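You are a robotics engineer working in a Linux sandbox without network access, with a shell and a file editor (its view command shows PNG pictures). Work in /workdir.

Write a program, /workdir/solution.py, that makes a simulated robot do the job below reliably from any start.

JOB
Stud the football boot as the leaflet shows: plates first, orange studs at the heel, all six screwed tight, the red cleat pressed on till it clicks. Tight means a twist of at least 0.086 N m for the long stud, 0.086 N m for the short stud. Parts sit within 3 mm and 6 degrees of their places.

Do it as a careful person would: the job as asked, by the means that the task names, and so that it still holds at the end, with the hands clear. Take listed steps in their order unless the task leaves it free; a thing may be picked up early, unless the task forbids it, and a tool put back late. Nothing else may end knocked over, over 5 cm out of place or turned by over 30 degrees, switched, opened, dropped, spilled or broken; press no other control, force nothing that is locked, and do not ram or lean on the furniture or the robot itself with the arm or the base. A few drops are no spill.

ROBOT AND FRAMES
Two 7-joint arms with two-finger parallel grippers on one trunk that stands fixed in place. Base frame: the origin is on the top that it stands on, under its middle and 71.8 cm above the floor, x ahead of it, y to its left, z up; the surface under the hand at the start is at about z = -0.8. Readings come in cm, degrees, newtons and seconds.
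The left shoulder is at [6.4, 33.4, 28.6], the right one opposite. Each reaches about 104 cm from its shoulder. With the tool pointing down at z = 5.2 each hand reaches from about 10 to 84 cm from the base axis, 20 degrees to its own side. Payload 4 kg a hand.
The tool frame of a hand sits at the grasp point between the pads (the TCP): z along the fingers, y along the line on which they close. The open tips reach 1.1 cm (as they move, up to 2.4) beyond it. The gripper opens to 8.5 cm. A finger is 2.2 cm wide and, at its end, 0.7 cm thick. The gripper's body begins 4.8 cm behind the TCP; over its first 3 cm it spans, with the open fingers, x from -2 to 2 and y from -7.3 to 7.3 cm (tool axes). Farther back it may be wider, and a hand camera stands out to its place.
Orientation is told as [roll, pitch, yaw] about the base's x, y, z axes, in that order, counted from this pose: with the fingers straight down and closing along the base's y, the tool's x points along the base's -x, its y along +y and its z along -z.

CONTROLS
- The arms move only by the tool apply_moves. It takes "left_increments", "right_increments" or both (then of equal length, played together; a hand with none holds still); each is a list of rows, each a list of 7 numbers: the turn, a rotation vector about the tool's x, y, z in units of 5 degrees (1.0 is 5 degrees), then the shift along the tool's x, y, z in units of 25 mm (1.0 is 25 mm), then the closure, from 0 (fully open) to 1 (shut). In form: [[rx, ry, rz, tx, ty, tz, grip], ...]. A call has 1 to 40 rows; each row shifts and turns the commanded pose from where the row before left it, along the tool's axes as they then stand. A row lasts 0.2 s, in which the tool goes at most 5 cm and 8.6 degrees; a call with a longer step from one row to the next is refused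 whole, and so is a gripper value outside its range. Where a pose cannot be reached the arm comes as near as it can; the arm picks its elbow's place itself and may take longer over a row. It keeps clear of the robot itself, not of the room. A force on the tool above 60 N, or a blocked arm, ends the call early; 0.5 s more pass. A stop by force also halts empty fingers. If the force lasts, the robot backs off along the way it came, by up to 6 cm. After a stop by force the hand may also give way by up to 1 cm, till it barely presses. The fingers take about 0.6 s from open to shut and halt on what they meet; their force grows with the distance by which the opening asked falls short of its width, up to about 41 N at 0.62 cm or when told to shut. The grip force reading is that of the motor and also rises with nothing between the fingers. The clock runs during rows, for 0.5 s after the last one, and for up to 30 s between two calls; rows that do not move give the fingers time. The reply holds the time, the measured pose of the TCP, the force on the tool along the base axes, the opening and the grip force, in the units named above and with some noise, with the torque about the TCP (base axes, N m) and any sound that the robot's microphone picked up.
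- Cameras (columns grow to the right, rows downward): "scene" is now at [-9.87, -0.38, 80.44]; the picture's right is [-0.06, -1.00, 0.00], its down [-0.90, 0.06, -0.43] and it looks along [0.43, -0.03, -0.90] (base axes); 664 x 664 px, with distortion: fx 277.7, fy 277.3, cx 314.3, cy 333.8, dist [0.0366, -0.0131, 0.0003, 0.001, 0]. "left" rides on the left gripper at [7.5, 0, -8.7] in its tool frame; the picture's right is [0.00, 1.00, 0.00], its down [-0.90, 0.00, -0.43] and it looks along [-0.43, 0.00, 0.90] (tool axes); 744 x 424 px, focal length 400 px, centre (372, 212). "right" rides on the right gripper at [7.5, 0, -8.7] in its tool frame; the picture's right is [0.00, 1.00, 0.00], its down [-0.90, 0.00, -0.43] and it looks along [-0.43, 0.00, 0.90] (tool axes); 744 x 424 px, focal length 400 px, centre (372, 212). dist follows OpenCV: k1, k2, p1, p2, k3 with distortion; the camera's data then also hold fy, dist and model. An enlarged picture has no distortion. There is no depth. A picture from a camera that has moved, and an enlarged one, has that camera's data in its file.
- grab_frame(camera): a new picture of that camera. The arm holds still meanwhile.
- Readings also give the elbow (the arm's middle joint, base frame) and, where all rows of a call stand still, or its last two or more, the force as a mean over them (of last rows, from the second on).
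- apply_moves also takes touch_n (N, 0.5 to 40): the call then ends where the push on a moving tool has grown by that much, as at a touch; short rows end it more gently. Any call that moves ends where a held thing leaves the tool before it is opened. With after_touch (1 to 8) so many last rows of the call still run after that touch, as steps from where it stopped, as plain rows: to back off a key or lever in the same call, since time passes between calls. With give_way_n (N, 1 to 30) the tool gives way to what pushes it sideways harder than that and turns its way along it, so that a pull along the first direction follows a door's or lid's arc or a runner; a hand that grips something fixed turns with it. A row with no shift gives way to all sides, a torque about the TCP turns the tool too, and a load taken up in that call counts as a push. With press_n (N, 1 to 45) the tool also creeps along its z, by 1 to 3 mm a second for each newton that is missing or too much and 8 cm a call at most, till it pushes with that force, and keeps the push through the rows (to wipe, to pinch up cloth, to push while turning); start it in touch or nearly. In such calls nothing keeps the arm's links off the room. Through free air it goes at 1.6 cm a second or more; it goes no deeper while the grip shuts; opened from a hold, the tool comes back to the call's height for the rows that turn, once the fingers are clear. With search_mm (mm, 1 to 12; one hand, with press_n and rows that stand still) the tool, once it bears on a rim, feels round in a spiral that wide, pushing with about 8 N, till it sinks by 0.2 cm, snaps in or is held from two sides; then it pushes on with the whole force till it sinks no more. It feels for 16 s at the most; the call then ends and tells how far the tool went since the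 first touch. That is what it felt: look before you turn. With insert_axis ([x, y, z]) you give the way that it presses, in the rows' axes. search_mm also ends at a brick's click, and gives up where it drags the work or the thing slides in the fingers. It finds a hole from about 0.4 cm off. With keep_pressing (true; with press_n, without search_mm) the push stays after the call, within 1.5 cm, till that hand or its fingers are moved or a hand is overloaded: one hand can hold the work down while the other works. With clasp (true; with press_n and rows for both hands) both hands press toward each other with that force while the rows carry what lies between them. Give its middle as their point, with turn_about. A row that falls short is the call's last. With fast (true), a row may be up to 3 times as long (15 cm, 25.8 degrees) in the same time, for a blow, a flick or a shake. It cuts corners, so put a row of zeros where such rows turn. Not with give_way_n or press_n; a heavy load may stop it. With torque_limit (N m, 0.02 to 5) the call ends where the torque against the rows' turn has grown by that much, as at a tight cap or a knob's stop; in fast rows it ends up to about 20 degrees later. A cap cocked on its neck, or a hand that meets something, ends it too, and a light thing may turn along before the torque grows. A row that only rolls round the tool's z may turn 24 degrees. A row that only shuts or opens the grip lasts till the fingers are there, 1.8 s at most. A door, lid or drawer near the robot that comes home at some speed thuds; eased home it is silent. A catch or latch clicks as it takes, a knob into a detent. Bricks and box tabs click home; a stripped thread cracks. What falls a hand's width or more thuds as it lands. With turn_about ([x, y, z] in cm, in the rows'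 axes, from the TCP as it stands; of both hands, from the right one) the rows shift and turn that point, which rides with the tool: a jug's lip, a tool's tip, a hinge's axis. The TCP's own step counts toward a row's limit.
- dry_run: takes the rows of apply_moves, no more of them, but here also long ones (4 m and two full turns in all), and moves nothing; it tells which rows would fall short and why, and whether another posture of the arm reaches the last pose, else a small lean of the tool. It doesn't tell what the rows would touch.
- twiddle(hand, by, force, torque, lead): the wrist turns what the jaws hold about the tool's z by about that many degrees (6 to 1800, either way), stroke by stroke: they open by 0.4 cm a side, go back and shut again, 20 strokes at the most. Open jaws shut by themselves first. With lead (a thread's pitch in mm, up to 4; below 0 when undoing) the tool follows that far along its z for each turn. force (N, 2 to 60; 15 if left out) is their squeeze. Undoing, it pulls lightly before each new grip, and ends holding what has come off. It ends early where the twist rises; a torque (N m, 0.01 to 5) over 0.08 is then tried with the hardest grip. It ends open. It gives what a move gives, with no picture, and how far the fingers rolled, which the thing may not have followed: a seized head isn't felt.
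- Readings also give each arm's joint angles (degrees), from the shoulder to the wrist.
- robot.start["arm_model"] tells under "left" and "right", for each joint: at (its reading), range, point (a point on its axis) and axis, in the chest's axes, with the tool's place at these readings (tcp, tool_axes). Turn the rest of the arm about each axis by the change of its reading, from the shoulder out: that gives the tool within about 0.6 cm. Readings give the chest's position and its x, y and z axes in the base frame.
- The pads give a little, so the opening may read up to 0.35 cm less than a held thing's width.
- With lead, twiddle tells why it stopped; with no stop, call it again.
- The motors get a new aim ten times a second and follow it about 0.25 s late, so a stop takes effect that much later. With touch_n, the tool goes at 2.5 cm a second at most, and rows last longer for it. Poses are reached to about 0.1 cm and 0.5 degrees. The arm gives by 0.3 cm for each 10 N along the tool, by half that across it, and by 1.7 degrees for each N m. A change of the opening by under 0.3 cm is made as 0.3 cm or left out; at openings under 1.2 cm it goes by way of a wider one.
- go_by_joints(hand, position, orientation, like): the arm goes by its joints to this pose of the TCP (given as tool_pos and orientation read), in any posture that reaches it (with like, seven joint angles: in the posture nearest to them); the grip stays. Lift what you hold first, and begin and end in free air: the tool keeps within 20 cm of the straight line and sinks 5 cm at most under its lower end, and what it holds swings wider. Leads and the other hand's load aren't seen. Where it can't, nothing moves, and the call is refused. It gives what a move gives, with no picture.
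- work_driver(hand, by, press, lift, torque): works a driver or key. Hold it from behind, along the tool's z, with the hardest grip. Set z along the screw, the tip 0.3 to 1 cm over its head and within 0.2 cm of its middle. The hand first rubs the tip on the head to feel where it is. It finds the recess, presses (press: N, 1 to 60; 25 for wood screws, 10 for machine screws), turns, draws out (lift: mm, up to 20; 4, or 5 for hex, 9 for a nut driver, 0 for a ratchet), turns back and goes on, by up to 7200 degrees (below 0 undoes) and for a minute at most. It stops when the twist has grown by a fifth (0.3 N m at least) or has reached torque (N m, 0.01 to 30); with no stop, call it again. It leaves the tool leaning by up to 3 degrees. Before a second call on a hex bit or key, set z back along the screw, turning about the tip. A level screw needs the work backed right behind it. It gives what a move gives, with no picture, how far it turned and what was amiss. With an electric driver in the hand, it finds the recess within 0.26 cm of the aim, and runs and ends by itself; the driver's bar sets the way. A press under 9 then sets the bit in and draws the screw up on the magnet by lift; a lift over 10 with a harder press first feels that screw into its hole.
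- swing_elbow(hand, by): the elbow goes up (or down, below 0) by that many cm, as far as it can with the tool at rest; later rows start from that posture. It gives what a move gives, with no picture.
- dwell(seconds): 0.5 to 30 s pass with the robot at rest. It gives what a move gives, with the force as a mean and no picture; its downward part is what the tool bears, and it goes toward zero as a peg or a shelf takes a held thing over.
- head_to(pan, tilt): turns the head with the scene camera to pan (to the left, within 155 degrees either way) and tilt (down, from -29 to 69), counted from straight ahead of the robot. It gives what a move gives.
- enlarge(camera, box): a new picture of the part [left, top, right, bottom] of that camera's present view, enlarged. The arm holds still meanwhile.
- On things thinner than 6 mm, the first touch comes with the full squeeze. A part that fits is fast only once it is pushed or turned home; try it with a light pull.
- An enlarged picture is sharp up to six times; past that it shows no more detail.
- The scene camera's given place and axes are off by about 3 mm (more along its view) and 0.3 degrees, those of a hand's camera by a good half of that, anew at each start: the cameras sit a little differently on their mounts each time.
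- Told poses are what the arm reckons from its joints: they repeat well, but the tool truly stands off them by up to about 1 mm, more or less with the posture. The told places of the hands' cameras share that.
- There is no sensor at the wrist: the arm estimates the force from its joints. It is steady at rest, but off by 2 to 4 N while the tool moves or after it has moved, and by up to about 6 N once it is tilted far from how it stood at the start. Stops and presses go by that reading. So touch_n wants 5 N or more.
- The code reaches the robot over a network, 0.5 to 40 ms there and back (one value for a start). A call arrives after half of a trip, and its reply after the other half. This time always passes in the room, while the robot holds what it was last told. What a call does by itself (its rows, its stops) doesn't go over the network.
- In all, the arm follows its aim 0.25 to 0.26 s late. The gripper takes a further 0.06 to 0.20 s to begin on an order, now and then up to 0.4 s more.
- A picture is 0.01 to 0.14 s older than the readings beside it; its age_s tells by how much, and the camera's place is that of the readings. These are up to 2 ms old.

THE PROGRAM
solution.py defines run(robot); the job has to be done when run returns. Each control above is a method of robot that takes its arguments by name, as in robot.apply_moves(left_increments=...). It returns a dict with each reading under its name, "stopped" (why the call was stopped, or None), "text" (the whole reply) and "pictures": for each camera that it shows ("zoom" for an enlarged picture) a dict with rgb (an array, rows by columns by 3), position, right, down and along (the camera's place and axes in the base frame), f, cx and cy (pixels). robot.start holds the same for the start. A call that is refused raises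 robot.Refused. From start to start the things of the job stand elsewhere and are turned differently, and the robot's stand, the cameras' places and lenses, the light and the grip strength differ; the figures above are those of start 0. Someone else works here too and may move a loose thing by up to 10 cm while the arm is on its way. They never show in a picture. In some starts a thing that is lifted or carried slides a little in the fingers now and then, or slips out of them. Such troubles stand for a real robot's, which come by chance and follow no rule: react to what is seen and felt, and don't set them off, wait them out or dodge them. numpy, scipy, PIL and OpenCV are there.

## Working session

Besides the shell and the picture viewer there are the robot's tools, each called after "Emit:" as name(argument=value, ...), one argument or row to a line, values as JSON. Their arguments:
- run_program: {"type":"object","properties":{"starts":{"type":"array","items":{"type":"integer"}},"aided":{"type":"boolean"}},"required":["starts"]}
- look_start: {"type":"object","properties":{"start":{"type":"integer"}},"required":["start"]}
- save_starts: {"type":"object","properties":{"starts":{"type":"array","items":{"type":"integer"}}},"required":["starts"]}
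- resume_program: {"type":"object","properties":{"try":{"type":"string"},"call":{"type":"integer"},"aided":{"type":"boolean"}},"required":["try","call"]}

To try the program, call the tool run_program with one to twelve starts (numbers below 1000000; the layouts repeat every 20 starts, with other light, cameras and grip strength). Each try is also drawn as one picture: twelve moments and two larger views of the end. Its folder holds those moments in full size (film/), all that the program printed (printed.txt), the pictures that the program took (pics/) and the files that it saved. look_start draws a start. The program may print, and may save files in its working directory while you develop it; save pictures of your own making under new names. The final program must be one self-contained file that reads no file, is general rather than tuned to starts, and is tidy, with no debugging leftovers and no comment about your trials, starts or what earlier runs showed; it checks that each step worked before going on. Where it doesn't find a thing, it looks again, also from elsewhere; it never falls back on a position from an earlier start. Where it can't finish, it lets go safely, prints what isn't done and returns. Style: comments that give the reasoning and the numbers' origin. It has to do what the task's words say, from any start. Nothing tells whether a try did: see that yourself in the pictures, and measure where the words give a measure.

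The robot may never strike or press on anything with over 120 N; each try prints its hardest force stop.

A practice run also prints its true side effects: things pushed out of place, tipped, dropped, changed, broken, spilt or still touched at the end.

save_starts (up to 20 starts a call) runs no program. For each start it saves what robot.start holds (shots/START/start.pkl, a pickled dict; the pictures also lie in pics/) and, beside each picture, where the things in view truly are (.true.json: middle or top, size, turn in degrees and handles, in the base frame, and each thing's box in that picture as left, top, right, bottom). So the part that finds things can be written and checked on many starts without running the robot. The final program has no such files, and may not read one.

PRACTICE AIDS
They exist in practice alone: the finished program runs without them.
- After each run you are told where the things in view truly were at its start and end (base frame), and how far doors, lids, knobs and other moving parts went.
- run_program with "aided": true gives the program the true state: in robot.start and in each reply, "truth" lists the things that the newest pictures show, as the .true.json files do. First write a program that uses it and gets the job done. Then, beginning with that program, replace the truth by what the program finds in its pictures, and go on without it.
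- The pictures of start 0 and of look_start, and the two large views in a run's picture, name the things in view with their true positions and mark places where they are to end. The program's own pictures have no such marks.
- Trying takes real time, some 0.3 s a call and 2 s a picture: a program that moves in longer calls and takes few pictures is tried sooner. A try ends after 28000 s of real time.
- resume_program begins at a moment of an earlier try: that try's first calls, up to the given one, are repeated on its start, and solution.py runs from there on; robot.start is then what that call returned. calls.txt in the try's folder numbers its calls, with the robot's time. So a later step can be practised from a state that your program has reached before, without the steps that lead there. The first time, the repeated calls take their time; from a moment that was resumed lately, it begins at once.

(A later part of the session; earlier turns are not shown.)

```bash
cd /workdir && cp -r src old/src_045 && cat src/b_fit.py src/e_parts.py
```

```text
# ---------------------------------------------------------------- shapes

def planes_of(solid):
    return np.unique(ConvexHull(solid).equations.round(4), axis=0)


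def distance(solids, points):
    """How far at least each point is from the solids, given by their planes; below 0 inside."""
    return np.min([(planes[:, :3] @ np.transpose(points) + planes[:, 3:]).max(0) for planes in solids], axis=0)


class Shape:
    """A thing made of convex solids, with the edges that a camera sees on it.

    holes lists (middle, radius, outward z sign) of round holes in its flat faces. Their rims
    count threefold: they are what has to meet the posts, and tell top from bottom.
    """

    def __init__(self, solids, holes=(), spacing=0.12):
        self.solids = [np.asarray(s, float) for s in solids]
        self.corners = np.vstack(self.solids)
        self.planes, rows = [planes_of(solid) for solid in self.solids], []
        for solid in self.solids:
            hull = ConvexHull(solid)
            for i, (triangle, others) in enumerate(zip(hull.simplices, hull.neighbors)):
                for k, j in enumerate(others):
                    n, m = hull.equations[i, :3], hull.equations[j, :3]
                    if j > i and n @ m < 0.9999:
                        a, b = solid[np.delete(triangle, k)]
                        length = np.linalg.norm(b - a)
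                        count = int(length / spacing) + 1
                        rows += [[*(a + (b - a) * (s + 0.5) / count), *unit(b - a), *n, *m,
                                  length / count] for s in range(count)]
        for middle, radius, sign in holes:
            rows += [[*(middle + radius * level(a)), *level(a + 90), *(sign * UP), 0, 0, 0,
                      3 * radius * np.radians(15)] for a in range(0, 360, 15)]
        rows = np.array(rows)
        # Where two solids meet flush, the seam between them does not show.
        at, n, m = rows[:, 0:3], 0.03 * rows[:, 6:9], 0.03 * rows[:, 9:12]
        one, other, both = (distance(self.planes, at + probe) < -0.005 for probe in (n - m, m - n, n + m))
        rows = rows[~((one | other) & ~both & m.any(1))]
        self.points, self.tangents = rows[:, 0:3], rows[:, 3:6]
        self.sides, self.lengths = (rows[:, 6:9], rows[:, 9:12]), rows[:, 12]
        self.sharp = (self.sides[0] * self.sides[1]).sum(1) < np.cos(np.radians(30))

    def hides(self, points, eye):
        """Which of the points lie inside or behind the shape, seen from the eye."""
        hidden = np.zeros(len(points), bool)
        for planes in self.planes:
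            height = points @ planes[:, :3].T + planes[:, 3] + 0.015
            rate = (eye - points) @ planes[:, :3].T + 1e-12
            enters = np.where(rate < 0, -height / rate, 0).max(1).clip(0)
            leaves = np.where(rate > 0, -height / rate, 1).min(1)
            hidden |= enters < leaves
        return hidden

    def edges(self, eye):
        """Indices of the outline and crease points seen from the eye."""
        first, second = (((eye - self.points) * n).sum(1) > 0 for n in self.sides)
        seen = np.flatnonzero((first != second) | (self.sharp & first))
        return seen[~self.hides(self.points[seen], eye)]


def box(x, y, z):
    return np.array(list(itertools.product(x, y, z)), float)


def surface_points(solid, spacing):
    """The corners of a solid, and points about spacing apart on its faces."""
    points = []
    for triangle in solid[ConvexHull(solid).simplices]:
        n = int(2 * np.linalg.norm(triangle - np.roll(triangle, 1, 0), axis=1).max() / spacing) + 1
        points += [np.array([i, j, n - i - j]) @ triangle / n for i in range(n + 1) for j in range(n + 1 - i)]
    points = np.array(points)
    return np.vstack([solid, points[np.unique(points // spacing, axis=0, return_index=True)[1]]])


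def lathe(profile, sides=24):
    """Corners of a turned solid from its (radius, height) pairs."""
    return np.array([r * level(a * 360 / sides) + h * UP for r, h in profile for a in range(sides)])


# ---------------------------------------------------------------- pictures

class View:
    """A picture with its camera.

    mount corrects the told pose (cm and degrees in the camera's axes); white is the colour
    in which this camera shows a white thing.
    """

    def __init__(self, picture, mount=np.zeros(6), white=np.ones(3)):
        self.rgb, self.white = np.ascontiguousarray(picture["rgb"]), white
        self.f = picture["f"]
        self.centre = np.array([picture["cx"], picture["cy"]]) - 0.5
        u, _, vt = np.linalg.svd(np.c_[picture["right"], picture["down"], picture["along"]])
        self.told = u @ vt, np.array(picture["position"], float)
        self.R, self.eye = self.corrected(mount)
        self.smooth = cv2.GaussianBlur(self.rgb.astype(np.float32), (0, 0), 0.9)
        self.free = np.ones(self.rgb.shape[:2], np.uint8)

    def corrected(self, mount):
        R, eye = self.told
        return R @ turn_by(mount[3:]), eye + R @ mount[:3]

    def pixels(self, local):
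        return self.f * local[..., :2] / np.maximum(local[..., 2:], 0.1) + self.centre

    def project(self, points):
        return self.pixels((np.asarray(points) - self.eye) @ self.R)

    def ray(self, pixel):
        flat = (np.asarray(pixel, float) - self.centre) / self.f
        return unit(flat @ self.R[:, :2].T + self.R[:, 2])

    def on_level(self, pixel, z):
        ray = self.ray(pixel)
        return self.eye + ray * (z - self.eye[2]) / ray[..., 2:]

    def scale(self, point):
        """Pixels per cm at that point."""
        return self.f / max((point - self.eye) @ self.R[:, 2], 0.1)

    def sample(self, image, pixels):
        # OpenCV takes maps of at most 32767 rows, so the pixels are laid out 256 to a row.
        count = pixels.size // 2
        rows = np.resize(pixels.astype(np.float32), (count // 256 + 1, 256, 2))
        out = cv2.remap(image, rows, None, cv2.INTER_LINEAR, borderMode=cv2.BORDER_REPLICATE)
        return out.reshape(-1, *image.shape[2:])[:count].reshape(pixels.shape[:-1] + image.shape[2:])

    def shows(self, pixels, border=3):
        rows, columns = self.free.shape
        inside = ((pixels > border) & (pixels < [columns - border, rows - border])).all(-1)
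        return inside & (self.sample(self.free, pixels) > 0)

    def paint(self, image, solids, value=1, rim=0):
        """Fill the solids' outlines, widened by rim pixels."""
        for solid in solids:
            outline = cv2.convexHull(np.round(self.project(solid) * 8).astype(np.int32))
            cv2.fillConvexPoly(image, outline, value, shift=3)
            if rim >= 1:
                cv2.polylines(image, [outline], True, value, int(2 * rim), shift=3)
        return image

    def coloured(self, colour):
        """Mask of the free pixels that pass colour(log red/green, log green/blue, grey level)."""
        red, green, blue = np.log(self.smooth * (self.white.mean() / self.white) + 8).transpose(2, 0, 1)
        return colour(red - green, green - blue, self.smooth.mean(2)) * self.free


def match_edges(view, shape, R, t, reach):
    """Look across each edge of the shape (posed in the camera's axes) for a step in colour.

    Gives the model points, the edges' normals, the pixels found, and for each point the
    length of edge that it stands for and how clear its step is (0 to 1).
    """
    seen = shape.edges(-R.T @ t)
    here = view.pixels(shape.points[seen] @ R.T + t)
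    shown = view.shows(here)
    seen, here = seen[shown], here[shown]
    if len(seen) == 0:
        return None
    points, scale = shape.points[seen], view.f / t[2]
    along = (view.pixels((points + 0.01 * shape.tangents[seen]) @ R.T + t) - here) * 100 + 1e-9
    length = shape.lengths[seen] * np.linalg.norm(along, axis=1) / scale
    along = unit(along)
    normal = along[:, ::-1] * [1, -1]
    span = max(reach * scale, 2.0)
    offsets = np.arange(-round(span * 2) - 2, round(span * 2) + 3) / 2
    line = here[:, None] + normal[:, None] * offsets[:, None]
    colours = sum(view.sample(view.smooth, line + along[:, None] * s) for s in (-1.2, 0, 1.2)) / 3
    # Dividing by the root of the brightness lets edges in shade count like lit ones.
    step = np.linalg.norm(colours[:, 2:] - colours[:, :-2], axis=2)
    step *= np.sqrt(120 / (colours[:, 1:-1].mean(2) + 20))
    before, middle, after = step[:, :-2], step[:, 1:-1], step[:, 2:]
    peaks = (middle >= before) & (middle > after)
    worth = peaks * np.sqrt(middle) * np.exp(-0.7 * (offsets[2:-2] / span) ** 2)
    pick = np.arange(len(seen)), worth.argmax(1)
    a, b, c = before[pick], middle[pick], after[pick]
    shift = offsets[2:-2][pick[1]] + np.clip(0.25 * (a - c) / (a - 2 * b + c - 1e-6), -0.5, 0.5)
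    clear = np.clip((b - 2.0) / 6.0, 0, 1) * peaks[pick]
    return points, normal, here + normal * shift[:, None], length, clear


FIXED = 1e-4    # the spread of a number that a fit is to leave alone


def fit_edges(sights, x0, spread, reaches):
    """Adjust the numbers x till the shapes' edges lie on the pictures' edges.

    sights lists (view, shape, locate), where locate(x, view) gives the shape's axes and
    origin in that camera's axes. spread tells how far each number may be off x0, reaches
    how far (cm) to look for an edge in each round. Gives x and, for each sight, the share
    of its edges that the picture bears out (nan if none are in the picture).
    """
    x0, spread = np.array(x0, float), np.array(spread, float)
    x = x0.copy()
    for reach in reaches:
        found = [match_edges(view, shape, *locate(x, view), reach) for view, shape, locate in sights]
        used = [(sight, match) for sight, match in zip(sights, found) if match is not None]
        if not used:
            return x, np.full(len(sights), np.nan)

        def misses(x):
            out = []
            for (view, _, locate), (points, normal, pixels, _, _) in used:
                R, t = locate(x, view)
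                local = points @ R.T + t
                out.append(((view.pixels(local) - pixels) * normal).sum(1) * local[:, 2] / view.f)
            return out

        # An edge is found to 0.3 mm or a pixel, anew on each stretch three times that long.
        errors = [max(0.03, locate(x, view)[1][2] / view.f) for (view, _, locate), _ in used]
        trust = np.concatenate([match[3] * match[4] / (3 * error ** 3)
                                for (_, match), error in zip(used, errors)])
        miss = np.concatenate(misses(x))
        J = np.array([(np.concatenate(misses(x + d)) - miss) * 100 for d in np.diag(spread) / 100]).T
        step = np.zeros(len(x))
        for _ in range(5):
            weight = trust / (1 + ((miss + J @ step) / (reach / 3)) ** 2)
            step = -np.linalg.solve(J.T @ (J * weight[:, None]) + np.eye(len(x)),
                                    J.T @ (weight * miss) + (x - x0) / spread)
        x = x + step * spread
    left = iter(misses(x))
    shares = [np.nan if match is None else
              np.average(match[4] * (np.abs(next(left)) < 0.6 * reaches[-1]), weights=match[3] + 1e-9)
              for match in found]
    return x, np.array(shares)


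def upright(x, view):
    """For fit_edges: a thing that stands at x[:3], turned to the heading x[3]."""
    return view.R.T @ turn(UP, x[3]), view.R.T @ (x[:3] - view.eye)


def grid(near, span, step):
    """Level places around a point, span cm either way (or span[0] along x, span[1] along y)."""
    x, y = (np.arange(-half, half + step / 2, step) for half in np.broadcast_to(span, 2))
    return near[:3] + np.stack(np.meshgrid(x, y, [0]), -1).reshape(-1, 3)


def search_edges(view, shape, places, headings, step):
    """Try an upright shape at all the places, which lie step cm apart, and at each heading.

    Gives the place and heading where most of its edges have a parallel edge in the picture.
    """
    near = places.mean(0)
    gx, gy = (cv2.Sobel(view.smooth, cv2.CV_32F, *order, scale=1 / 8) for order in ((1, 0), (0, 1)))
    field = np.dstack([(gx * gx - gy * gy).sum(2), (2 * gx * gy).sum(2), (gx * gx + gy * gy).sum(2)])
    # A slope of 2.5 grey levels a pixel stands out from grain; steeper ones count no more.
    field = field[..., :2] / (field[..., 2:] + 3 * 2.5 ** 2) * view.free[..., None]
    field = cv2.GaussianBlur(field, (0, 0), 0.6 * step * view.scale(near))
    field[[0, -1]] = field[:, [0, -1]] = 0
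    local = ((places - view.eye) @ view.R).astype(np.float32)
    best, best_worth = None, -np.inf
    for heading in headings:
        R, t = upright(np.r_[near, heading], view)
        seen = shape.edges(-R.T @ t)
        shown = view.shows(view.pixels(shape.points[seen] @ R.T + t))
        if shown.any() and np.ptp(places, axis=0).max() < 5:
            seen = seen[shown]
        run = np.cumsum(shape.lengths[seen])
        seen = seen[np.searchsorted(run, np.linspace(0, run[-1], 90, endpoint=False))]
        points = shape.points[seen] @ R.T
        along = view.pixels(points + t + 0.01 * shape.tangents[seen] @ R.T) - view.pixels(points + t)
        twice = 2 * np.arctan2(along[:, 1], along[:, 0])
        found = view.sample(field, view.pixels(local[:, None] + points.astype(np.float32)))
        worth = -found.reshape(len(places), -1) @ np.c_[np.cos(twice), np.sin(twice)].ravel()
        if worth.max() > best_worth:
            best, best_worth = np.r_[places[worth.argmax()], heading], worth.max()
    return best


def locate_upright(view, shape, places, headings, step):
    """Search as above, then fit. Gives place and heading, and the share of edges borne out."""
    x = search_edges(view, shape, places, headings, step)
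    x, shares = fit_edges([(view, shape, upright)], x, [1, 1, FIXED, 4], np.array([1.5, 1, 0.7, 0.6]) * step)
    return x, np.nan_to_num(shares[0])


def meeting_point(views, pixels):
    """The point nearest to the rays through one pixel of each view."""
    across = [np.eye(3) - np.outer(ray, ray) for ray in map(View.ray, views, pixels)]
    return np.linalg.solve(sum(across), sum(a @ view.eye for a, view in zip(across, views)))


# ---------------------------------------------------------------- finding parts in pictures

class Part:
    """A part of some kind with its axes R and its origin t."""

    def __init__(self, kind, R, t):
        self.kind, self.R, self.t = kind, R, t
        self.middle = t + R[:, 2] * kind.height / 2
        self.tilt = float(np.degrees(np.arccos(np.clip(R[2, 2], -1, 1))))
        self.solids = placed(kind.shape.solids, R, t)
        self.bottom = min(solid[:, 2].min() for solid in self.solids)

    def moved(self, R, t):
        return Part(self.kind, R @ self.R, R @ self.t + t)

    def turned(self, rotation):
        """The part turned about its middle by a rotation in its own axes."""
        R = self.R @ rotation
        return Part(self.kind, R, self.middle - R[:, 2] * self.kind.height / 2)

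    def flipped(self, height):
        """The part turned over so that what is under that height keeps its place."""
        return self.turned(FINGERS_DOWN).shifted(self.R[:, 2] * (height - self.kind.height))

    def shifted(self, by):
        return Part(self.kind, self.R, self.t + by)

    def lying_at(self, spot):
        """The part shifted so that it touches the level of the spot, with its middle over it."""
        return self.shifted(spot - at_height(self.middle, self.bottom))

    def as_lump(self):
        foot = at_height(self.middle, self.bottom)
        return Part(Lump(self.kind, [solid - foot for solid in self.solids]), np.eye(3), foot)

    def mask(self, view):
        """Where the view should show the part's colour."""
        mask = np.zeros_like(view.free)
        if not isinstance(self.kind, Stud):
            return view.paint(mask, self.solids) & view.free
        view.paint(mask, self.solids[:1])
        if (view.eye - self.middle) @ self.R[:, 2] > 0:
            view.paint(mask, self.solids[1:], 0)
        return mask & view.free


def centroid(mask):
    moments = cv2.moments(mask, True)
    return np.array([moments["m10"], moments["m01"]]) / max(moments["m00"], 1)


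def overlap(a, b):
    return cv2.countNonZero(a & b) / max(cv2.countNonZero(a | b), 1)


def patches(view, kind, z):
    """Masks of the patches of the kind's colour that, lying at height z, are about its size.

    The clearest comes first. A standing stud shows only a thin ring of colour, which may fall
    into pieces, so a patch is a disc with much more of the colour than the ring around it.
    """
    mask = view.coloured(kind.colour)
    radius = 1.3 * kind.radius * view.scale(view.on_level(np.array(mask.shape[::-1]) / 2, z))
    away = np.hypot(*np.mgrid[-int(2 * radius):int(2 * radius) + 1, -int(2 * radius):int(2 * radius) + 1]) / radius
    kernel = np.where(away < 1, 1 - 0.3 * away ** 2, -1.0 * (away < 2)) / (np.pi * radius ** 2)
    worth = cv2.filter2D(mask.astype(np.float32), -1, kernel, borderType=cv2.BORDER_CONSTANT)
    while worth.max() > 0.03:
        peak = cv2.minMaxLoc(worth)[3]
        cv2.circle(worth, peak, int(1.5 * radius), 0, -1)
        yield mask & cv2.circle(np.zeros_like(mask), peak, int(radius), 1, -1)


def fit_part(views, guess, spread, reaches, axes=np.eye(3)):
    """Fit a part to the views. spread: three shifts along axes, three turns about its own axes.

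    Gives the part and the least share of its edges that a view bears out.
    """
    def pose(x):
        R = guess.R @ turn_by([x[3], x[4], 0]) @ turn_by(x[5] * UP)
        return R, guess.middle + axes @ x[:3] - R[:, 2] * guess.kind.height / 2

    def locate(x, view):
        R, t = pose(x)
        return view.R.T @ R, view.R.T @ (t - view.eye)

    # A hexagon repeats after 60 degrees, so one of two starts is within 15 degrees of it.
    fits = [fit_edges([(view, guess.kind.shape, locate) for view in views], [0] * 5 + [spin], spread, reaches)
            for spin in ((0, 30) if isinstance(guess.kind, Stud) else (0,))]
    x, shares = max(fits, key=lambda fit: np.nan_to_num(fit[1]).sum())
    return Part(guess.kind, *pose(x)), np.nan_to_num(shares).min()


def fit_held(view, guess, tool):
    """Fit a part that is held between the fingers.

    One picture tells the direction to the part well but its distance poorly. So the part is taken
    to be at the height at which it was gripped, unless that puts it over 1.6 mm aside;
    then it has slid down in the fingers, or been pushed up.
    """
    axes = turn(UP, heading_of(tool[:, 0]))

    def fitted(slide):
        shifts = [0.02, 0.03, 0.2] if slide else [0.08, 0.03, 0.01]
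        spread = shifts + [FIXED, FIXED, 20 if isinstance(guess.kind, Stud) else FIXED]
        part, share = fit_part([view], guess.shifted(slide * UP), spread, [0.2, 0.12, 0.07, 0.07], axes)
        aside = (part.t - guess.t) @ axes[:, 0]
        worth = share + 0.5 * overlap(part.mask(view), seen) - 0.15 * ((slide != 0) + (aside / 0.16) ** 2)
        # Along the pads, the guess and the picture are each good to half a millimetre.
        return part.shifted(-np.clip(aside / 2, -0.05, 0.05) * axes[:, 0]), worth

    seen = view.coloured(guess.kind.colour) & view.paint(np.zeros_like(view.free), guess.solids, 1, view.scale(guess.t))
    return max(map(fitted, (0, 0.3, -0.3, -0.6, -0.9)), key=lambda fit: fit[1])[0]


def colour_share(view, part):
    """How much of what should have the part's colour does have it."""
    mask = part.mask(view)
    return cv2.countNonZero(mask & view.coloured(part.kind.colour)) / max(cv2.countNonZero(mask), 1)


def stray_edges(view, part):
    """Length (cm) of the clear edges on the part's coloured faces that its shape does not explain."""
    R, t = view.R.T @ part.R, view.R.T @ (part.t - view.eye)
    scale, shape = view.scale(part.t), part.kind.shape
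    rest = part.mask(view)
    for pixel in view.pixels(shape.points[shape.edges(-R.T @ t)] @ R.T + t):
        cv2.circle(rest, np.round(pixel).astype(int).tolist(), int(0.16 * scale), 0, -1)
    return cv2.countNonZero(cv2.Canny(view.smooth.astype(np.uint8), 35, 70) & rest) / scale


def plate_places(view, kind, places, least=0.5):
    """Those of the places around which at least that share of the view has the plate's colour."""
    size = int(1.8 * view.scale(places.mean(0)))
    share = cv2.blur(view.coloured(kind.colour).astype(np.float32), (size, size))
    pixels = view.project(places)
    return places[view.shows(pixels) & (view.sample(share, pixels) > least)]


@functools.lru_cache(maxsize=None)
def plate_lies(kind):
    """The plate with either face up, flat or with one end or one side raised: (axes, shape) of each."""
    lies = [turn([1, 0, 0], tilt) for tilt in (0, 20, 45, 135, 160, 180)] \
        + [turn([0, 1, 0], tilt) for tilt in (35, 90, 140)]
    return [(R, Shape([(solid - kind.height / 2 * UP) @ R.T for solid in kind.shape.solids])) for R in lies]


def measure_plate(views, kind, near):
    """The plate near that point as two views show it, however it lies, or None."""
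    places = [plate_places(view, kind, grid(near, 3.6, 0.2), 0.2) for view in views]
    if min(map(len, places)) == 0:
        return None

    def fitted(R, shape):
        """Start both from where the views agree and, as one may have been misled, from each one's own find."""
        found = [search_edges(view, shape, spots, range(-180, 180, 5), 0.2) for view, spots in zip(views, places)]
        agreed = meeting_point(views, [view.project(x[:3]) for view, x in zip(views, found)])
        guesses = [Part(kind, np.eye(3), middle - kind.height / 2 * UP).turned(turn(UP, x[3]) @ R)
                   for x in found for middle in (agreed, x[:3])]
        return [fit_part(views, guess, [1, 1, 1, 12, 12, 12], [0.5, 0.4, 0.3, 0.2, 0.1, 0.07]) for guess in guesses]

    def worth(fit):
        part, share = fit
        return share + np.mean([colour_share(view, part) - 0.03 * stray_edges(view, part) for view in views])

    # Turned over, a plate keeps its outline but for the rib: try the best two that way as well.
    fits = sorted((fit for lie in plate_lies(kind) for fit in fitted(*lie)), key=worth)
    fits += [fit_part(views, part.flipped(PLATE_THICKNESS), [0.3, 0.3, 0.3, 5, 5, 5], [0.3, 0.2, 0.1, 0.07])
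             for part, _ in fits[-2:]]
    note(sorted([(round(worth((p, s)), 2), round(p.tilt)) for p, s in fits])[::-1][:7])  #DEV
    return finish(views, max(fits, key=worth)[0])


def measure_round(views, kind, near):
    """The stud or cleat near that point as two views show it, however it lies, or None."""
    masks = [min(patches(view, kind, near[2]), default=None,
                 key=lambda mask: np.linalg.norm(centroid(mask) - view.project(near))) for view in views]
    if any(mask is None for mask in masks):
        return None
    seen = [centroid(mask) for mask in masks]
    standing = Part(kind, np.eye(3), meeting_point(views, seen) - UP * kind.height / 2)
    guesses = []
    for tilt in range(0, 181, 15):
        for heading in np.linspace(0, 360, int(20 * np.sin(np.radians(tilt))) + 1, endpoint=False):
            part = standing.turned(turn(level(heading), tilt))
            pixels = [view.project(part.middle) + at - centroid(part.mask(view)) for view, at in zip(views, seen)]
            guesses.append(part.shifted(meeting_point(views, pixels) - part.middle))

    def match(part):
        return np.mean([overlap(part.mask(view), mask) for view, mask in zip(views, masks)])

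    # The outlines alone leave some poses in doubt: fit standing, upside down and the best others.
    chosen = [guesses[0], guesses[-1]]
    for part in sorted(guesses, key=match, reverse=True):
        if len(chosen) < 7 and all(part.R[:, 2] @ other.R[:, 2] < 0.9 for other in chosen):
            chosen.append(part)

    def fitted(part):
        return fit_part(views, part, [0.5, 0.5, 0.5, 15, 15, 30], [0.25, 0.2, 0.15, 0.1, 0.07])

    def worth(fit):
        part, share = fit
        return share + match(part) - 0.05 * sum(stray_edges(view, part) for view in views) + 0.1 * (part.tilt < 8)

    # Turned over about its collar, a part keeps most of its outline: try the best two that way as well.
    fits = sorted(map(fitted, chosen), key=worth)
    fits += [fitted(part.flipped(kind.grips[0].band[1])) for part, _ in fits[-2:]]
    note(sorted([(round(worth((p, s)), 2), round(p.tilt)) for p, s in fits])[::-1][:4])  #DEV
    return finish(views, max(fits, key=worth)[0])


def finish(views, part):
    """Fit finely, taking a nearly upright part to stand flat. None if the views show something else."""
    lean = 5.0
    if part.tilt < 8:
        part, lean = part.turned(part.R.T @ turn(UP, heading_of(part.R[:, 0]))), FIXED
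    part, share = fit_part(views, part, [0.3, 0.3, 0.3, lean, lean, 20], [0.15, 0.1, 0.07, 0.07])
    colour = min(colour_share(view, part) for view in views)
    note(part.kind.name, part.middle, part.tilt, share, colour)  #DEV
    # Other things of a like colour bear out up to a third of a part's edges; the part itself half or more.
    return part if share > 0.4 and colour > (0.55 if part.kind is BLACK else 0.2) else None
```

```bash
cd /workdir && cat src/f_scene.py
```

```text
# ---------------------------------------------------------------- the table and what is on it

WORK_MIDDLE, WORK_SPAN = np.array([32.0, 0, 0]), (24, 50)   # what the hands can reach, either way
ARCH = np.array([-3.8, 0, 0])   # a stretch of the sole that stays bare


class Site:
    """The place of one part in the boot's frame.

    filled: the part is there; fast: it has been screwed tight or has clicked; done: it has passed all checks.
    """

    def __init__(self, name, kind, at, plate=None):
        self.name, self.kind, self.at, self.plate = name, kind, np.array(at, float), plate
        self.tries = 0
        self.crept = 0.0        # how far the boot has crept while this stud was twisted
        self.clear()

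    def clear(self):
        self.filled = self.fast = self.done = False
        self.turned = 0.0

    @property
    def to_go(self):
        """How far a stud should still be above its seat, by the degrees that it has been turned."""
        return max(THREAD - self.turned * PITCH / 360, 0) if self.plate else 0

    @property
    def part(self):
        return Part(self.kind, np.eye(3), self.at + self.to_go * UP)


def leaflet_sites():
    """The leaflet's steps in its order: the plates, the cleat, the long studs, the short ones."""
    sites = [Site(plate.name, plate, (plate.x, 0, SEAT)) for plate in (GREEN, BLUE, BLACK)]
    sites.append(Site(CLEAT.name, CLEAT, (0, 0, SEAT)))
    for stud, plate in ((LONG, BLACK), (SHORT, BLUE), (SHORT, GREEN)):
        sites += [Site(f"{which} {stud.name} on the {plate.name}", stud,
                       (plate.x, side * plate.half, SEAT + PLATE_THICKNESS), plate)
                  for which, side in (("first", -1), ("second", 1))]
    return sites


class Scene:
    """Where the boot, the leaflet, the two boards and the loose parts were last seen."""

    def __init__(self, robot):
        self.robot, self.sites = robot, leaflet_sites()
        self.table = -0.5       # near the robot's own stand, until a finger has felt the sole
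        self.places = {}        # shape: x, y, z, heading
        self.loose = []         # (kind, spot) of the patches of colour that may be parts
        self.false = []         # (kind, spot) of those that were something else when seen from near
        self.plates = {}        # kind: the plate as last measured
        self.awkward = []       # a place for each time that a part could not be got
        self.mount, self.white, self.head, self.views = np.zeros(6), None, None, []

    @property
    def boot(self):
        return self.places[SOLE]

    def pose(self, shape):
        return turn(UP, self.places[shape][3]), self.places[shape][:3]

    def on_boot(self, points):
        R, t = self.pose(SOLE)
        return points @ R.T + t

    def fitted(self):
        return [site.part for site in self.sites if site.filled]

    def pins(self):
        """As much of the posts and the peg as is still bare."""
        pins = [PEG] + [POST + [site.at[0], site.at[1], 0] for site in self.sites if site.plate]
        for part in self.fitted():
            if isinstance(part.kind, Plate):
                foot = [-np.inf, -np.inf, SEAT + PLATE_THICKNESS]
                pins = [np.maximum(pin, foot) if abs(pin[0, 0] - part.t[0]) < 1 else pin for pin in pins]
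            else:
                pins = [pin for pin in pins if np.linalg.norm(pin[0] - part.t) > 1.5]
        return pins

    def blocks(self):
        """The blocks on the plates' board; the single one is on the boot's side."""
        if PLATE_BOARD not in self.places:
            return []
        R, t = self.pose(PLATE_BOARD)
        return placed([block * [1, np.sign((self.boot[:3] - t) @ R[:, 1]), 1] for block in BLOCKS], R, t)

    def clutter(self):
        """Ample room for the things that the job does not need, and which are not measured.

        Tall ones like the lamp stand to the left of the leaflet; shoes and tins lie beyond the plates' board.
        """
        x, y = self.boot[:2]
        return box([x + 30, 120], [y + 8, 120], [-2, 43]), box([10, 120], [y + 32, 120], [-2, 11])

    def set_sole(self, z):
        change = z - SOLE_HEIGHT - self.table
        self.table += change
        self.places = {shape: x + [0, 0, change, 0] for shape, x in self.places.items()}

    def white_in(self, view):
        """The colour in which the view shows the white sole."""
        pixels = view.project(self.on_boot(box(np.arange(-5, 3.0), [-1, 1], [0])))
        return np.median(view.sample(view.smooth, pixels), axis=0)

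    def turn_head(self, pan, tilt):
        self.robot.head_to(pan=pan, tilt=tilt)
        self.head = View(self.robot.grab_frame(camera="scene")["pictures"]["scene"])

    def look(self, at, across):
        middle, half = self.head.project(at), across / 2 * self.head.scale(at)
        middle = np.clip(middle, half, len(self.head.free) - half)
        window = np.round(np.r_[middle - half, middle + half]).astype(int).tolist()
        picture = self.robot.enlarge(camera="scene", box=window)["pictures"]["zoom"]
        return View(picture, self.mount, np.ones(3) if self.white is None else self.white)

    def find(self, view, shape, headings, step=0.7):
        """Look for a large thing where it last was, then everywhere. Tells whether it was found."""
        z = self.table + (SOLE_HEIGHT if shape is SOLE else 0)
        searches = [(grid(at_height(WORK_MIDDLE, z), WORK_SPAN, step), headings)]
        if shape in self.places:
            last = self.places[shape]
            searches.insert(0, (grid(last, 2 * step, step), last[3] + np.array([-3, 0, 3])))
        best, most = None, 0
        for places, angles in searches:
            x, share = locate_upright(view, shape, places, angles, step)
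            if share > most:
                best, most = x, share
            # The sole's outline is modelled more roughly than the straight edges of the others.
            if most > (0.5 if shape is SOLE else 0.68):
                break
        note("find", len(shape.points), best, most)  #DEV
        if most > 0.4:
            self.places[shape] = best
        return most > 0.4

    def survey(self):
        """Look over the table with the head; the arms must be out of the way."""
        large = {SOLE: range(0, 360, 4), LEAFLET: range(-60, 61, 2),
                 STUD_BOARD: range(0, 180, 3), PLATE_BOARD: range(0, 180, 3)}
        for pan, tilt in ((0, 62), (-20, 52), (20, 68)):
            if pan or self.head is None:
                self.turn_head(pan, tilt)
            view = self.look(WORK_MIDDLE + [4, 0, 0], 118)
            for shape in list(large):
                if self.find(view, shape, large[shape]):
                    del large[shape]
                    view.paint(view.free, placed(shape.solids, *self.pose(shape)), 0, 2)
            if not large:
                break
        if SOLE in large:
            raise Trouble("the boot is not to be seen")
        if self.white is None:
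            self.white = self.white_in(view)
        self.views = [self.look(WORK_MIDDLE + [0, y, 0], 58) for y in (-23, 23)]
        self.loose = []
        for view in self.views:
            self.spot_parts(view)

    def spot_parts(self, view):
        """Add what may be loose parts. The leaflet's drawings, the blue boot and fitted parts are none."""
        boot = self.pose(SOLE)
        covered = view.paint(np.zeros_like(view.free), placed(BOOT_BODY[:1], *boot))
        if LEAFLET in self.places:
            view.paint(covered, placed([LEAFLET_PRINT], *self.pose(LEAFLET)))
        view.paint(covered, placed(SOLE.solids, *boot), 0)
        for part in self.fitted():
            view.paint(covered, placed(part.solids, *boot), 1, 0.5 * view.scale(boot[1]))
        view.free &= 1 - covered
        for kind in dict.fromkeys(site.kind for site in self.sites if not site.filled):
            pixels = [centroid(mask) for mask in patches(view, kind, self.table)]
            if kind is BLACK:
                pixels = self.dark_plates(view)
            for spot in (spot for pixel in pixels for spot in self.spots_at(view, pixel, kind)):
                known = [at for other, at in self.loose + self.false if other is kind]
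                if (np.abs(spot - WORK_MIDDLE)[:2] < np.add(WORK_SPAN, 8)).all() \
                        and all(np.linalg.norm(spot - at) > 1.5 * kind.radius for at in known):
                    self.loose.append((kind, spot))

    def dark_plates(self, view):
        """The table's glare has the black plate's colour too, so that one is told by its outline."""
        rows, columns = view.free.shape
        middle = view.on_level([columns / 2, rows / 2], self.table + 1.5)
        places = plate_places(view, BLACK, grid(middle, 30, 0.25))
        for kind, spot in self.false:
            if kind is BLACK:
                places = places[np.linalg.norm(places - view.on_level(view.project(spot), middle[2]), axis=1) > 4]
        if len(places) == 0:
            return []
        return [view.project(search_edges(view, BLACK.shape, places, range(0, 180, 6), 0.25)[:3] + 0.4 * UP)]

    def spots_at(self, view, pixel, kind):
        """Where a part seen at that pixel may have its middle: on the sole, on a board or on the table."""
        for shape in (SOLE, STUD_BOARD, PLATE_BOARD):
            if shape in self.places:
                R, t = self.pose(shape)
                top = shape.corners[:, 2].max()
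                lift = BLOCK_HEIGHT if shape is PLATE_BOARD and isinstance(kind, Plate) else 0.5 * (shape is SOLE)
                spot = view.on_level(pixel, t[2] + top + lift + 0.5)
                outside = distance(shape.planes, [at_height((spot - t) @ R, top)])[0]
                if outside < (0.8 if shape is SOLE else 0.01):
                    yield spot
                if outside < 0.01:
                    return
        yield view.on_level(pixel, self.table + 0.7)

    def setbacks(self, spot):
        return sum(np.linalg.norm(spot - at) < 2 for at in self.awkward)

    def likely_spots(self, kind):
        """The spots that may be parts of that kind: those nearest to their board first, the awkward ones last."""
        home = self.places.get(PLATE_BOARD if isinstance(kind, Plate) else STUD_BOARD, self.boot)[:3]
        return sorted((spot for other, spot in self.loose if other is kind),
                      key=lambda spot: 20 * self.setbacks(spot) + np.linalg.norm(spot - home))

    def grounded(self, part):
        """Pictures from above tell a part's height to 0.3 cm only; what it lies on tells it better."""
        levels = self.table + np.array([0, BOARD_HEIGHT, BOARD_HEIGHT + BLOCK_HEIGHT, SOLE_HEIGHT])
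        gap = min(levels - part.bottom, key=abs)
        return part.shifted(gap * UP) if abs(gap) < 0.4 else part

    def single_out(self, spot, part):
        """Take a measured part off the list of things in the way.

        The head's camera is off by some millimetres, but by the same for the part as for its
        surroundings: shifting those along tells how much room there truly is beside it.
        """
        body = [planes_of(np.vstack([solid + z * UP for solid in part.solids for z in (-2, 2)]))]
        self.loose = [(kind, at) for kind, at in self.loose if at is not spot and distance(body, [at])[0] > 0.6]
        if isinstance(part.kind, Plate):
            self.plates[part.kind] = part
            return      # glare may hide one end of it from the head
        view = max(self.views, key=lambda view: cv2.countNonZero(part.mask(view)))
        seen = view.coloured(part.kind.colour) & view.paint(np.zeros_like(view.free), part.solids, 1, view.scale(spot))
        expected = part.mask(view)
        if not 0.4 < cv2.countNonZero(seen) / (cv2.countNonZero(expected) + 1) < 1.6:
            return
        shift = view.on_level(centroid(expected), part.middle[2]) - view.on_level(centroid(seen), part.middle[2])
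        note("head shift", shift)  #DEV
        self.places = {shape: x if shape is SOLE else x + np.r_[shift, 0] for shape, x in self.places.items()}
        self.loose = [(kind, at + shift) for kind, at in self.loose]

    def loose_solids(self, kind, spot):
        """The room that a loose part takes up. A plate that has not been measured may be turned any way."""
        if kind in self.plates and np.linalg.norm((self.plates[kind].middle - spot)[:2]) < 1.5:
            return self.plates[kind].solids
        return [lathe([(kind.radius + 0.2, -0.5), (kind.radius + 0.2, kind.height - 0.3)], 8) + spot]

    def sight_boot(self, view, lift=0.0, doubt=FIXED):
        """The boot's place as a near view shows it, taking it to be higher by lift, give or take doubt; and the share."""
        parts = [solid for site in self.sites if site.done for solid in site.part.solids]
        whole = Shape(SOLE.solids[:2] + self.pins() + parts, spacing=0.15)
        x = search_edges(view, whole, grid(self.boot, 1.5, 0.15) + lift * UP, self.boot[3] + np.arange(-4, 5), 0.15)
        x, shares = fit_edges([(view, whole, upright)], x, [0.3, 0.3, doubt, 1], [0.2, 0.15, 0.1, 0.08])
        return x, np.nan_to_num(shares[0])

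    def pin_boot(self, view, sole):
        """Fix the boot's place from near, given the sole's height. Tells whether that worked.

        The fitted parts have some play and the sole's edge is rounded, so the bare posts have the last word.
        """
        self.set_sole(sole)
        (x, share), pins = self.sight_boot(view), self.pins()
        rough = x  #DEV
        # A true fit bears out 0.6 of all edges and half of the posts' (nan if none are in sight), or more.
        found = share > 0.45
        if pins:
            x, shares = fit_edges([(view, Shape(pins, spacing=0.08), upright)], x,
                                  [0.04, 0.04, FIXED, 0.1], [0.08, 0.06])
            found &= not shares[0] < 0.25
        note("pin", x, x - self.boot, x - rough, share)  #DEV
        if found:
            self.places[SOLE] = x
        return found

    def obstacles(self):
        return Obstacles(self)
```

```bash
cd /workdir && cat src/g_plan.py
```

```text
# ---------------------------------------------------------------- planning grasps

# The head's pole with its foot, and the feet of the arms.
ROBOT_BODY = [box([-8, 8], [-5, 5], [0, 16]), box([-14, 3], [-4, 4], [0, 90])] \
    + [lathe([(6.5, 0), (6.5, 36)], 8) + [6.4, y, 0] for y in (-33.4, 33.4)]
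FOREARM = 7.0   # its radius, with some room


class Obstacles:
    """What a hand has to keep clear of. It may come close to the floors, on which the parts lie."""

    def __init__(self, scene):
        self.table = scene.table
        boards = [placed([shape.solids[0] * [1.01, 1.01, 1]], *scene.pose(shape))[0]
                  for shape in (STUD_BOARD, PLATE_BOARD) if shape in scene.places]
        boot = placed(BOOT_BODY + [solid for part in scene.fitted() for solid in part.solids]
                      + [bounds(pin) for pin in scene.pins()], *scene.pose(SOLE))
        things = [bounds(solid) if len(solid) > 40 else solid for solid in boot]
        if LEAFLET in scene.places:
            things += placed([LEAFLET_BODY], *scene.pose(LEAFLET))
        parts = [solid for kind, spot in scene.loose for solid in scene.loose_solids(kind, spot)]
        tall, low = scene.clutter()
        self.floors, self.large, parts, self.clutter = ([planes_of(solid) for solid in solids] for solids in (
            boards + scene.blocks(), things + ROBOT_BODY + [tall], parts, [low]))
        self.things = self.large + parts

    def room(self, p, R, opening):
        """The hand's least distance from the floors and from the things."""
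        points = hand_points(opening) @ R.T + p
        floor = min([points[:, 2].min() - self.table] + [distance([planes], points).min() for planes in self.floors])
        return floor, distance(self.things, points).min() if floor > -0.1 else 0

    def way_in(self, p, R, opening):
        """The same all along the way down to the pose, and that way.

        It is straight, unless slanting half as much as the fingers gives more room, as under the boot.
        """
        floor, room = self.room(p, R, opening)
        points, best, most = hand_points(opening) @ R.T + p, UP, 0
        for way, margin in ((UP, 0), ((UP - R[:, 2]) / (1 - R[2, 2]), 0.1)):
            least = min(room, 1.5) if margin else room
            for height in (2, 4, 7, 10, 13, 16, 19):
                if least > most + margin:
                    least = min(least, distance(self.things, points + height * way).min())
            if least > most + margin:
                best, most = way, least
        return floor, most, best

    def is_cluttered(self, p, R, opening):
        return distance(self.clutter, hand_points(opening) @ R.T + p).min() < 0

    def is_clear(self, route):
        return all(min(self.room(*pose)) > 1.6 and not self.is_cluttered(*pose) for pose in route)

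    def posture(self, hand, p, R, way=UP):
        """The posture for a pose, if the arm can come down to it with its forearm clear."""
        q = hand.chain.posture(p, R)
        if hand.chain.lifted(q, p, R, CRUISE, way) is None:
            return None
        joints = hand.chain.forward(q)[2]
        return q if distance(self.things, np.linspace(joints[3], joints[5], 10)).min() > FOREARM else None

    def in_sight(self, spot, eye):
        line = spot + np.outer(np.arange(3, 30, 0.5), unit(eye - spot))
        return distance(self.large, line).min() > 1.2


def bounds(solid):
    return box(*zip(solid.min(0), solid.max(0)))


# Leaning so that the camera goes low, the hand meets the table at 47 degrees. The other way it does so
# at 69, but past 40 the arm finds room in few places.
LEAN, FAR_LEAN = 40, 60


class Hold:
    """A way to hold a part: the tool's pose in its frame, before any spin about the part's axis.

    The fingers lean by `lean` about the closing line, and the band that they press lies `offset`
    beside the pads' middle. In a direct hold, which puts the part on the boot, their tips end
    0.1 cm above the band's foot. In any other they reach `depth` past its middle, and the hand first
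    sets the part down, leaning by set_lean, so that it comes to lie at the tilt `rest`.
    """

    def __init__(self, kind, grip, lean, offset, depth=None, rest=0, set_lean=0):
        self.grip, self.lean, self.rest, self.set_lean, self.direct = grip, lean, rest, set_lean, depth is None
        self.R = turn(UP, grip.spin) @ leaning(lean)
        self.t = np.mean(grip.band) * UP + self.R @ [offset, 0, (depth or 0) - TIP]
        fingers = np.vstack(placed(finger_solids(grip.width), self.R, self.t))
        if self.direct:
            self.t[2] += grip.band[0] + 0.1 - fingers[:, 2].min()
            self.worth = 20 - abs(lean) / 10 - grip.spin / 90
            return
        band = box(np.linspace(-0.33, 0.33, 5), [0], np.linspace(*grip.band, 9)) @ turn(UP, -grip.spin)
        x, _, z = ((band - self.t) @ self.R).T
        # The pads' faces end 0.08 cm short of the tips, in corners rounded by 0.32; 0.07 are left for errors.
        inside = np.hypot(np.maximum(abs(x) - 0.78, 0), np.maximum(z - TIP + 0.4, 0)) < 0.25
        covered = inside.mean() * np.ptp(grip.band)
        tipping = abs(wrap(lean - rest - set_lean)) / kind.rests[abs(rest)]
        up = (leaning(set_lean) @ self.R.T)[2]
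        lowest = (hand_points(grip.width) @ leaning(set_lean)[2]).min() + self.t @ up
        self.drop = max((kind.shape.corners @ up).min() - lowest + 0.04, 0)
        self.worth = (8 - abs(rest) / 11 + 8 * min(covered, 0.55) - 5 * tipping - 5 * self.drop
                      - abs(set_lean) / 60 - 4 * (abs(set_lean) > LEAN) - abs(offset))
        # Beside a rib, the fingers have to stay above the plate.
        if covered < 0.25 or self.drop > 0.45 or grip.band[0] and fingers[:, 2].min() < grip.band[0] + 0.05:
            self.worth = -np.inf


@functools.lru_cache(maxsize=None)
def holds_of(kind):
    """The usable holds, best first. A leaning pad holds with its lower corner."""
    holds = [Hold(kind, grip, lean, np.clip(lean / 40, -0.5, 0.5))
             for grip in kind.grips for lean in range(-30, 31, 10)]
    for lean, tilt in itertools.product(range(-180, 180, 10), kind.rests):
        rest = tilt * np.sign(lean + 0.5)
        for set_lean in {np.clip(lean - rest, *span) for span in ((-LEAN, LEAN), (10 - FAR_LEAN, FAR_LEAN))}:
            if abs(lean - rest - set_lean) <= kind.rests[tilt]:
                holds += [Hold(kind, grip, lean, offset, depth, rest, set_lean) for grip in kind.grips
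                          for offset in (0, -0.4, 0.4, -0.7, 0.7) for depth in (0.65, 0.45, 0.3, 0.15)]
    return sorted((hold for hold in holds if hold.worth > -np.inf), key=lambda hold: -hold.worth)


class Grasp:
    """A hold on a part as it lies, spun about the part's axis, with the jaws `play` wider than the part.

    The planner adds the hand, its way down, and release: the pose and the way for putting the part down again.
    """

    def __init__(self, part, hold, spin, play):
        self.part, self.hold = part, hold
        self.hand = self.way = self.release = self.worth = None
        self.width, self.opening = hold.grip.width, hold.grip.width + play
        frame = part.R
        if not isinstance(part.kind, Plate):
            # Count the spin from a level closing line, which meets a lying stud's flats squarely.
            y = unit(np.cross(UP, frame[:, 2])) if 1 < part.tilt < 179 else frame[:, 1]
            frame = np.c_[np.cross(y, frame[:, 2]), y, frame[:, 2]]
        self.frame = frame @ turn(UP, spin)
        self.p, self.R = part.t + self.frame @ hold.t, self.frame @ hold.R
        self.lean = np.degrees(np.arccos(np.clip(-self.R[2, 2], -1, 1)))


def all_choices(kind):
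    """Every (hold, spin, play), the best holds first."""
    holds = [hold for hold in holds_of(kind) if not (hold.direct and isinstance(kind, Lump))]
    return itertools.product(holds, kind.spins, (1.0, 0.55))


def onward_choices(part):
    """For a part that lies free: at each lean the best (hold, spin, play) that gets it a step further."""
    choices = {}
    for hold, spin in itertools.product(holds_of(part.kind), (0, 180)):
        key = hold.grip, hold.lean, hold.set_lean, spin
        if key not in choices and (hold.direct or abs(hold.rest) < part.tilt - 1):
            grasp = Grasp(part, hold, spin, 1.0)
            if (hand_points(grasp.opening) @ grasp.R[2]).min() + grasp.p[2] > part.bottom + 0.05:
                choices[key] = hold, spin, 1.0
    return list(choices.values())


def strain(hand, q):
    """A mark against postures near the joints' limits, or with the elbow or wrist turned aside."""
    return max(12 - hand.chain.slack(q), 0) / 4 + abs(q[2]) / 30 + abs(q[4]) / 150 + abs(q[6]) / 400


def nearer_first(hands, spot):
    return sorted(hands, key=lambda hand: hand.reach(spot))


class Planner:
    """Chooses how to take a part. liking(hand, grasp) adds to a grasp's worth."""

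    def __init__(self, scene, hands, liking):
        self.scene, self.obstacles, self.hands, self.liking = scene, scene.obstacles(), hands, liking
        self.dead_ends = set()      # (hand, set_lean, rest) for which there is no place to set the part down

    def plan(self, part):
        """The best grasp that leads on, or None."""
        for _ in range(8):
            grasp = self.best_grasp(part, all_choices(part.kind))
            if grasp is None or grasp.hold.direct:
                return grasp
            grasp.release = self.best_release(grasp)
            if grasp.release:
                return grasp
            self.dead_ends.add((grasp.hand, grasp.hold.set_lean, grasp.hold.rest))
        return None

    def best_grasp(self, part, choices, most=-np.inf):
        """The best grasp that one of the hands can get at, or None if none is worth more than `most`."""
        best, postures = None, {}
        for hold, spin, play in choices:
            if hold.worth <= most:
                break
            grasp = Grasp(part, hold, spin, play)
            worth = hold.worth - grasp.lean / 60 - 2 * abs(grasp.R[2, 1]) - 3 * (1 - play)
            if grasp.lean > FAR_LEAN + 2 or abs(grasp.R[2, 1]) > 0.6 or worth <= most:
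                continue
            floor, room, grasp.way = self.obstacles.way_in(grasp.p, grasp.R, grasp.opening)
            if floor < (-0.1 if hold.direct and part.tilt < 1 else 0) or room < 0.1:
                continue
            grasp.release = grasp.p, grasp.R, grasp.way
            worth -= 15 * max(0.08 - floor, 0) + max(2 - room, 0) + 8 * max(0.5 - room, 0)
            worth -= 4 * self.obstacles.is_cluttered(grasp.p, grasp.R, grasp.opening)
            # The farther hand has to work close by the other arm.
            for hand, mark in zip(nearer_first(self.hands, part.t), (0, 10)):
                if worth - mark <= most or (hand, hold.set_lean, hold.rest) in self.dead_ends:
                    continue
                key = hand, hold.grip, hold.lean, spin, grasp.way is UP
                if key not in postures:
                    postures[key] = self.obstacles.posture(hand, *grasp.release)
                if postures[key] is not None:
                    total = worth - mark - strain(hand, postures[key]) + self.liking(hand, grasp)
                    if total > most:
                        best, most, grasp.hand, grasp.worth = grasp, total, hand, total
        return best

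    def free_spots(self):
        """Places to set a part down: on the bare table along the boot, on the stud board and around it."""
        scene = self.scene
        spots = list(scene.on_boot(box([-6, -2, 2, 6, 10], [-13, 13], [-SOLE_HEIGHT])))
        if STUD_BOARD in scene.places:
            around = [spot for spot in grid(np.zeros(3), 14, 4) if np.abs(spot).max() > 13]
            spots += placed([*grid(BOARD_HEIGHT * UP, 6, 3), *around], *scene.pose(STUD_BOARD))
        return np.array(spots)

    def best_release(self, grasp):
        """The tool's pose and way that set the held part down where it can be taken better, or None."""
        obstacles, hand, hold, kind = self.obstacles, grasp.hand, grasp.hold, grasp.part.kind
        spots, options = self.free_spots(), []
        for spot, free in zip(spots, distance(obstacles.things, spots + UP)):
            for heading in range(0, 360, 20) if free > kind.radius + 1.2 else ():
                R = turn(UP, heading) @ leaning(hold.set_lean)
                part = Part(kind, R @ hold.R.T, spot).lying_at(spot + hold.drop * UP)
                p = part.t + part.R @ hold.t
                floor, room, way = obstacles.way_in(p, R, grasp.width + 1.5)
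                q = obstacles.posture(hand, p, R, way) if floor > -0.05 and room > 0.7 else None
                if q is not None and not obstacles.is_cluttered(p, R, grasp.width + 1.5):
                    resting = Part(kind, turn(UP, heading) @ leaning(hold.lean - hold.rest) @ hold.R.T, spot)
                    worth = min(room, 3) + min(free, 4) / 2 - strain(hand, q) + 3 * (spot[2] - self.scene.table)
                    options.append((worth, (p, R, way), resting.lying_at(spot)))
        best, most, choices = None, -np.inf, None
        for worth, release, resting in sorted(options, key=lambda option: -option[0]):
            choices = choices or onward_choices(resting)
            then = self.best_grasp(resting, choices, most - worth)
            if then:
                best, most = release, worth + then.worth
        return best

    def ways_out(self, part):
        """Level shifts, first those in which the part scrapes least and ends farthest from other things."""
        things, floors = self.obstacles.things, self.obstacles.floors
        edges = np.maximum(part.kind.shape.points @ part.R.T + part.t, [-np.inf, -np.inf, part.bottom + 0.4])

        def freedom(shift):
            gaps = [min(distance(things + floors, edges + s * shift).min(), 0.2) for s in np.linspace(0.2, 1, 5)]
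            return 5 * sum(gaps) + distance(things, [part.middle + shift])[0]

        return sorted((length * level(heading) for length in (7, 4) for heading in range(0, 360, 10)),
                      key=freedom, reverse=True)

    def poses_behind(self, part, shift):
        """Poses and ways that put the shut fingers behind the part or its rib, the roomiest first."""
        body, options = [planes_of(solid) for solid in part.solids], []
        for heading, lean, height in itertools.product(
                range(0, 360, 20), range(-LEAN, FAR_LEAN + 1, 20), (0.1, 0.6, BOARD_HEIGHT + 0.15)):
            R = turn(UP, heading) @ leaning(lean)
            points = hand_points(0.0) @ R.T
            lowest = points[:, 2].min()
            p = at_height(part.middle - points[points[:, 2] < lowest + 0.3].mean(0), part.bottom + height - lowest)
            while distance(body, points + p).min() < 0.25:
                p = p - 0.2 * unit(shift)
            floor, room, way = self.obstacles.way_in(p, R, 0.0)
            if floor > 0 and room > 0.2:
                options.append((min(room, 1.5) - 2 * abs(height - 0.5) - abs(lean) / 60, p, R, way))
        return [option[1:] for option in sorted(options, key=lambda option: -option[0])]

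    def pushes(self, part):
        """For each way out in turn: a hand, its pose and way behind the part, and the shift."""
        obstacles = self.obstacles
        for shift in self.ways_out(part)[:30]:
            for hand, (p, R, way) in itertools.product(nearer_first(self.hands, part.t), self.poses_behind(part, shift)):
                if all(obstacles.room(p + shift * s + way * height, R, 0.0)[1] > 0.2
                       for s, height in ((0.3, 0), (0.6, 0), (1, 0), (1, 5), (1, 10), (1, 16))) \
                        and all(obstacles.posture(hand, at, R, way) is not None for at in (p, p + shift)):
                    yield hand, p, R, way, shift
                    break
```

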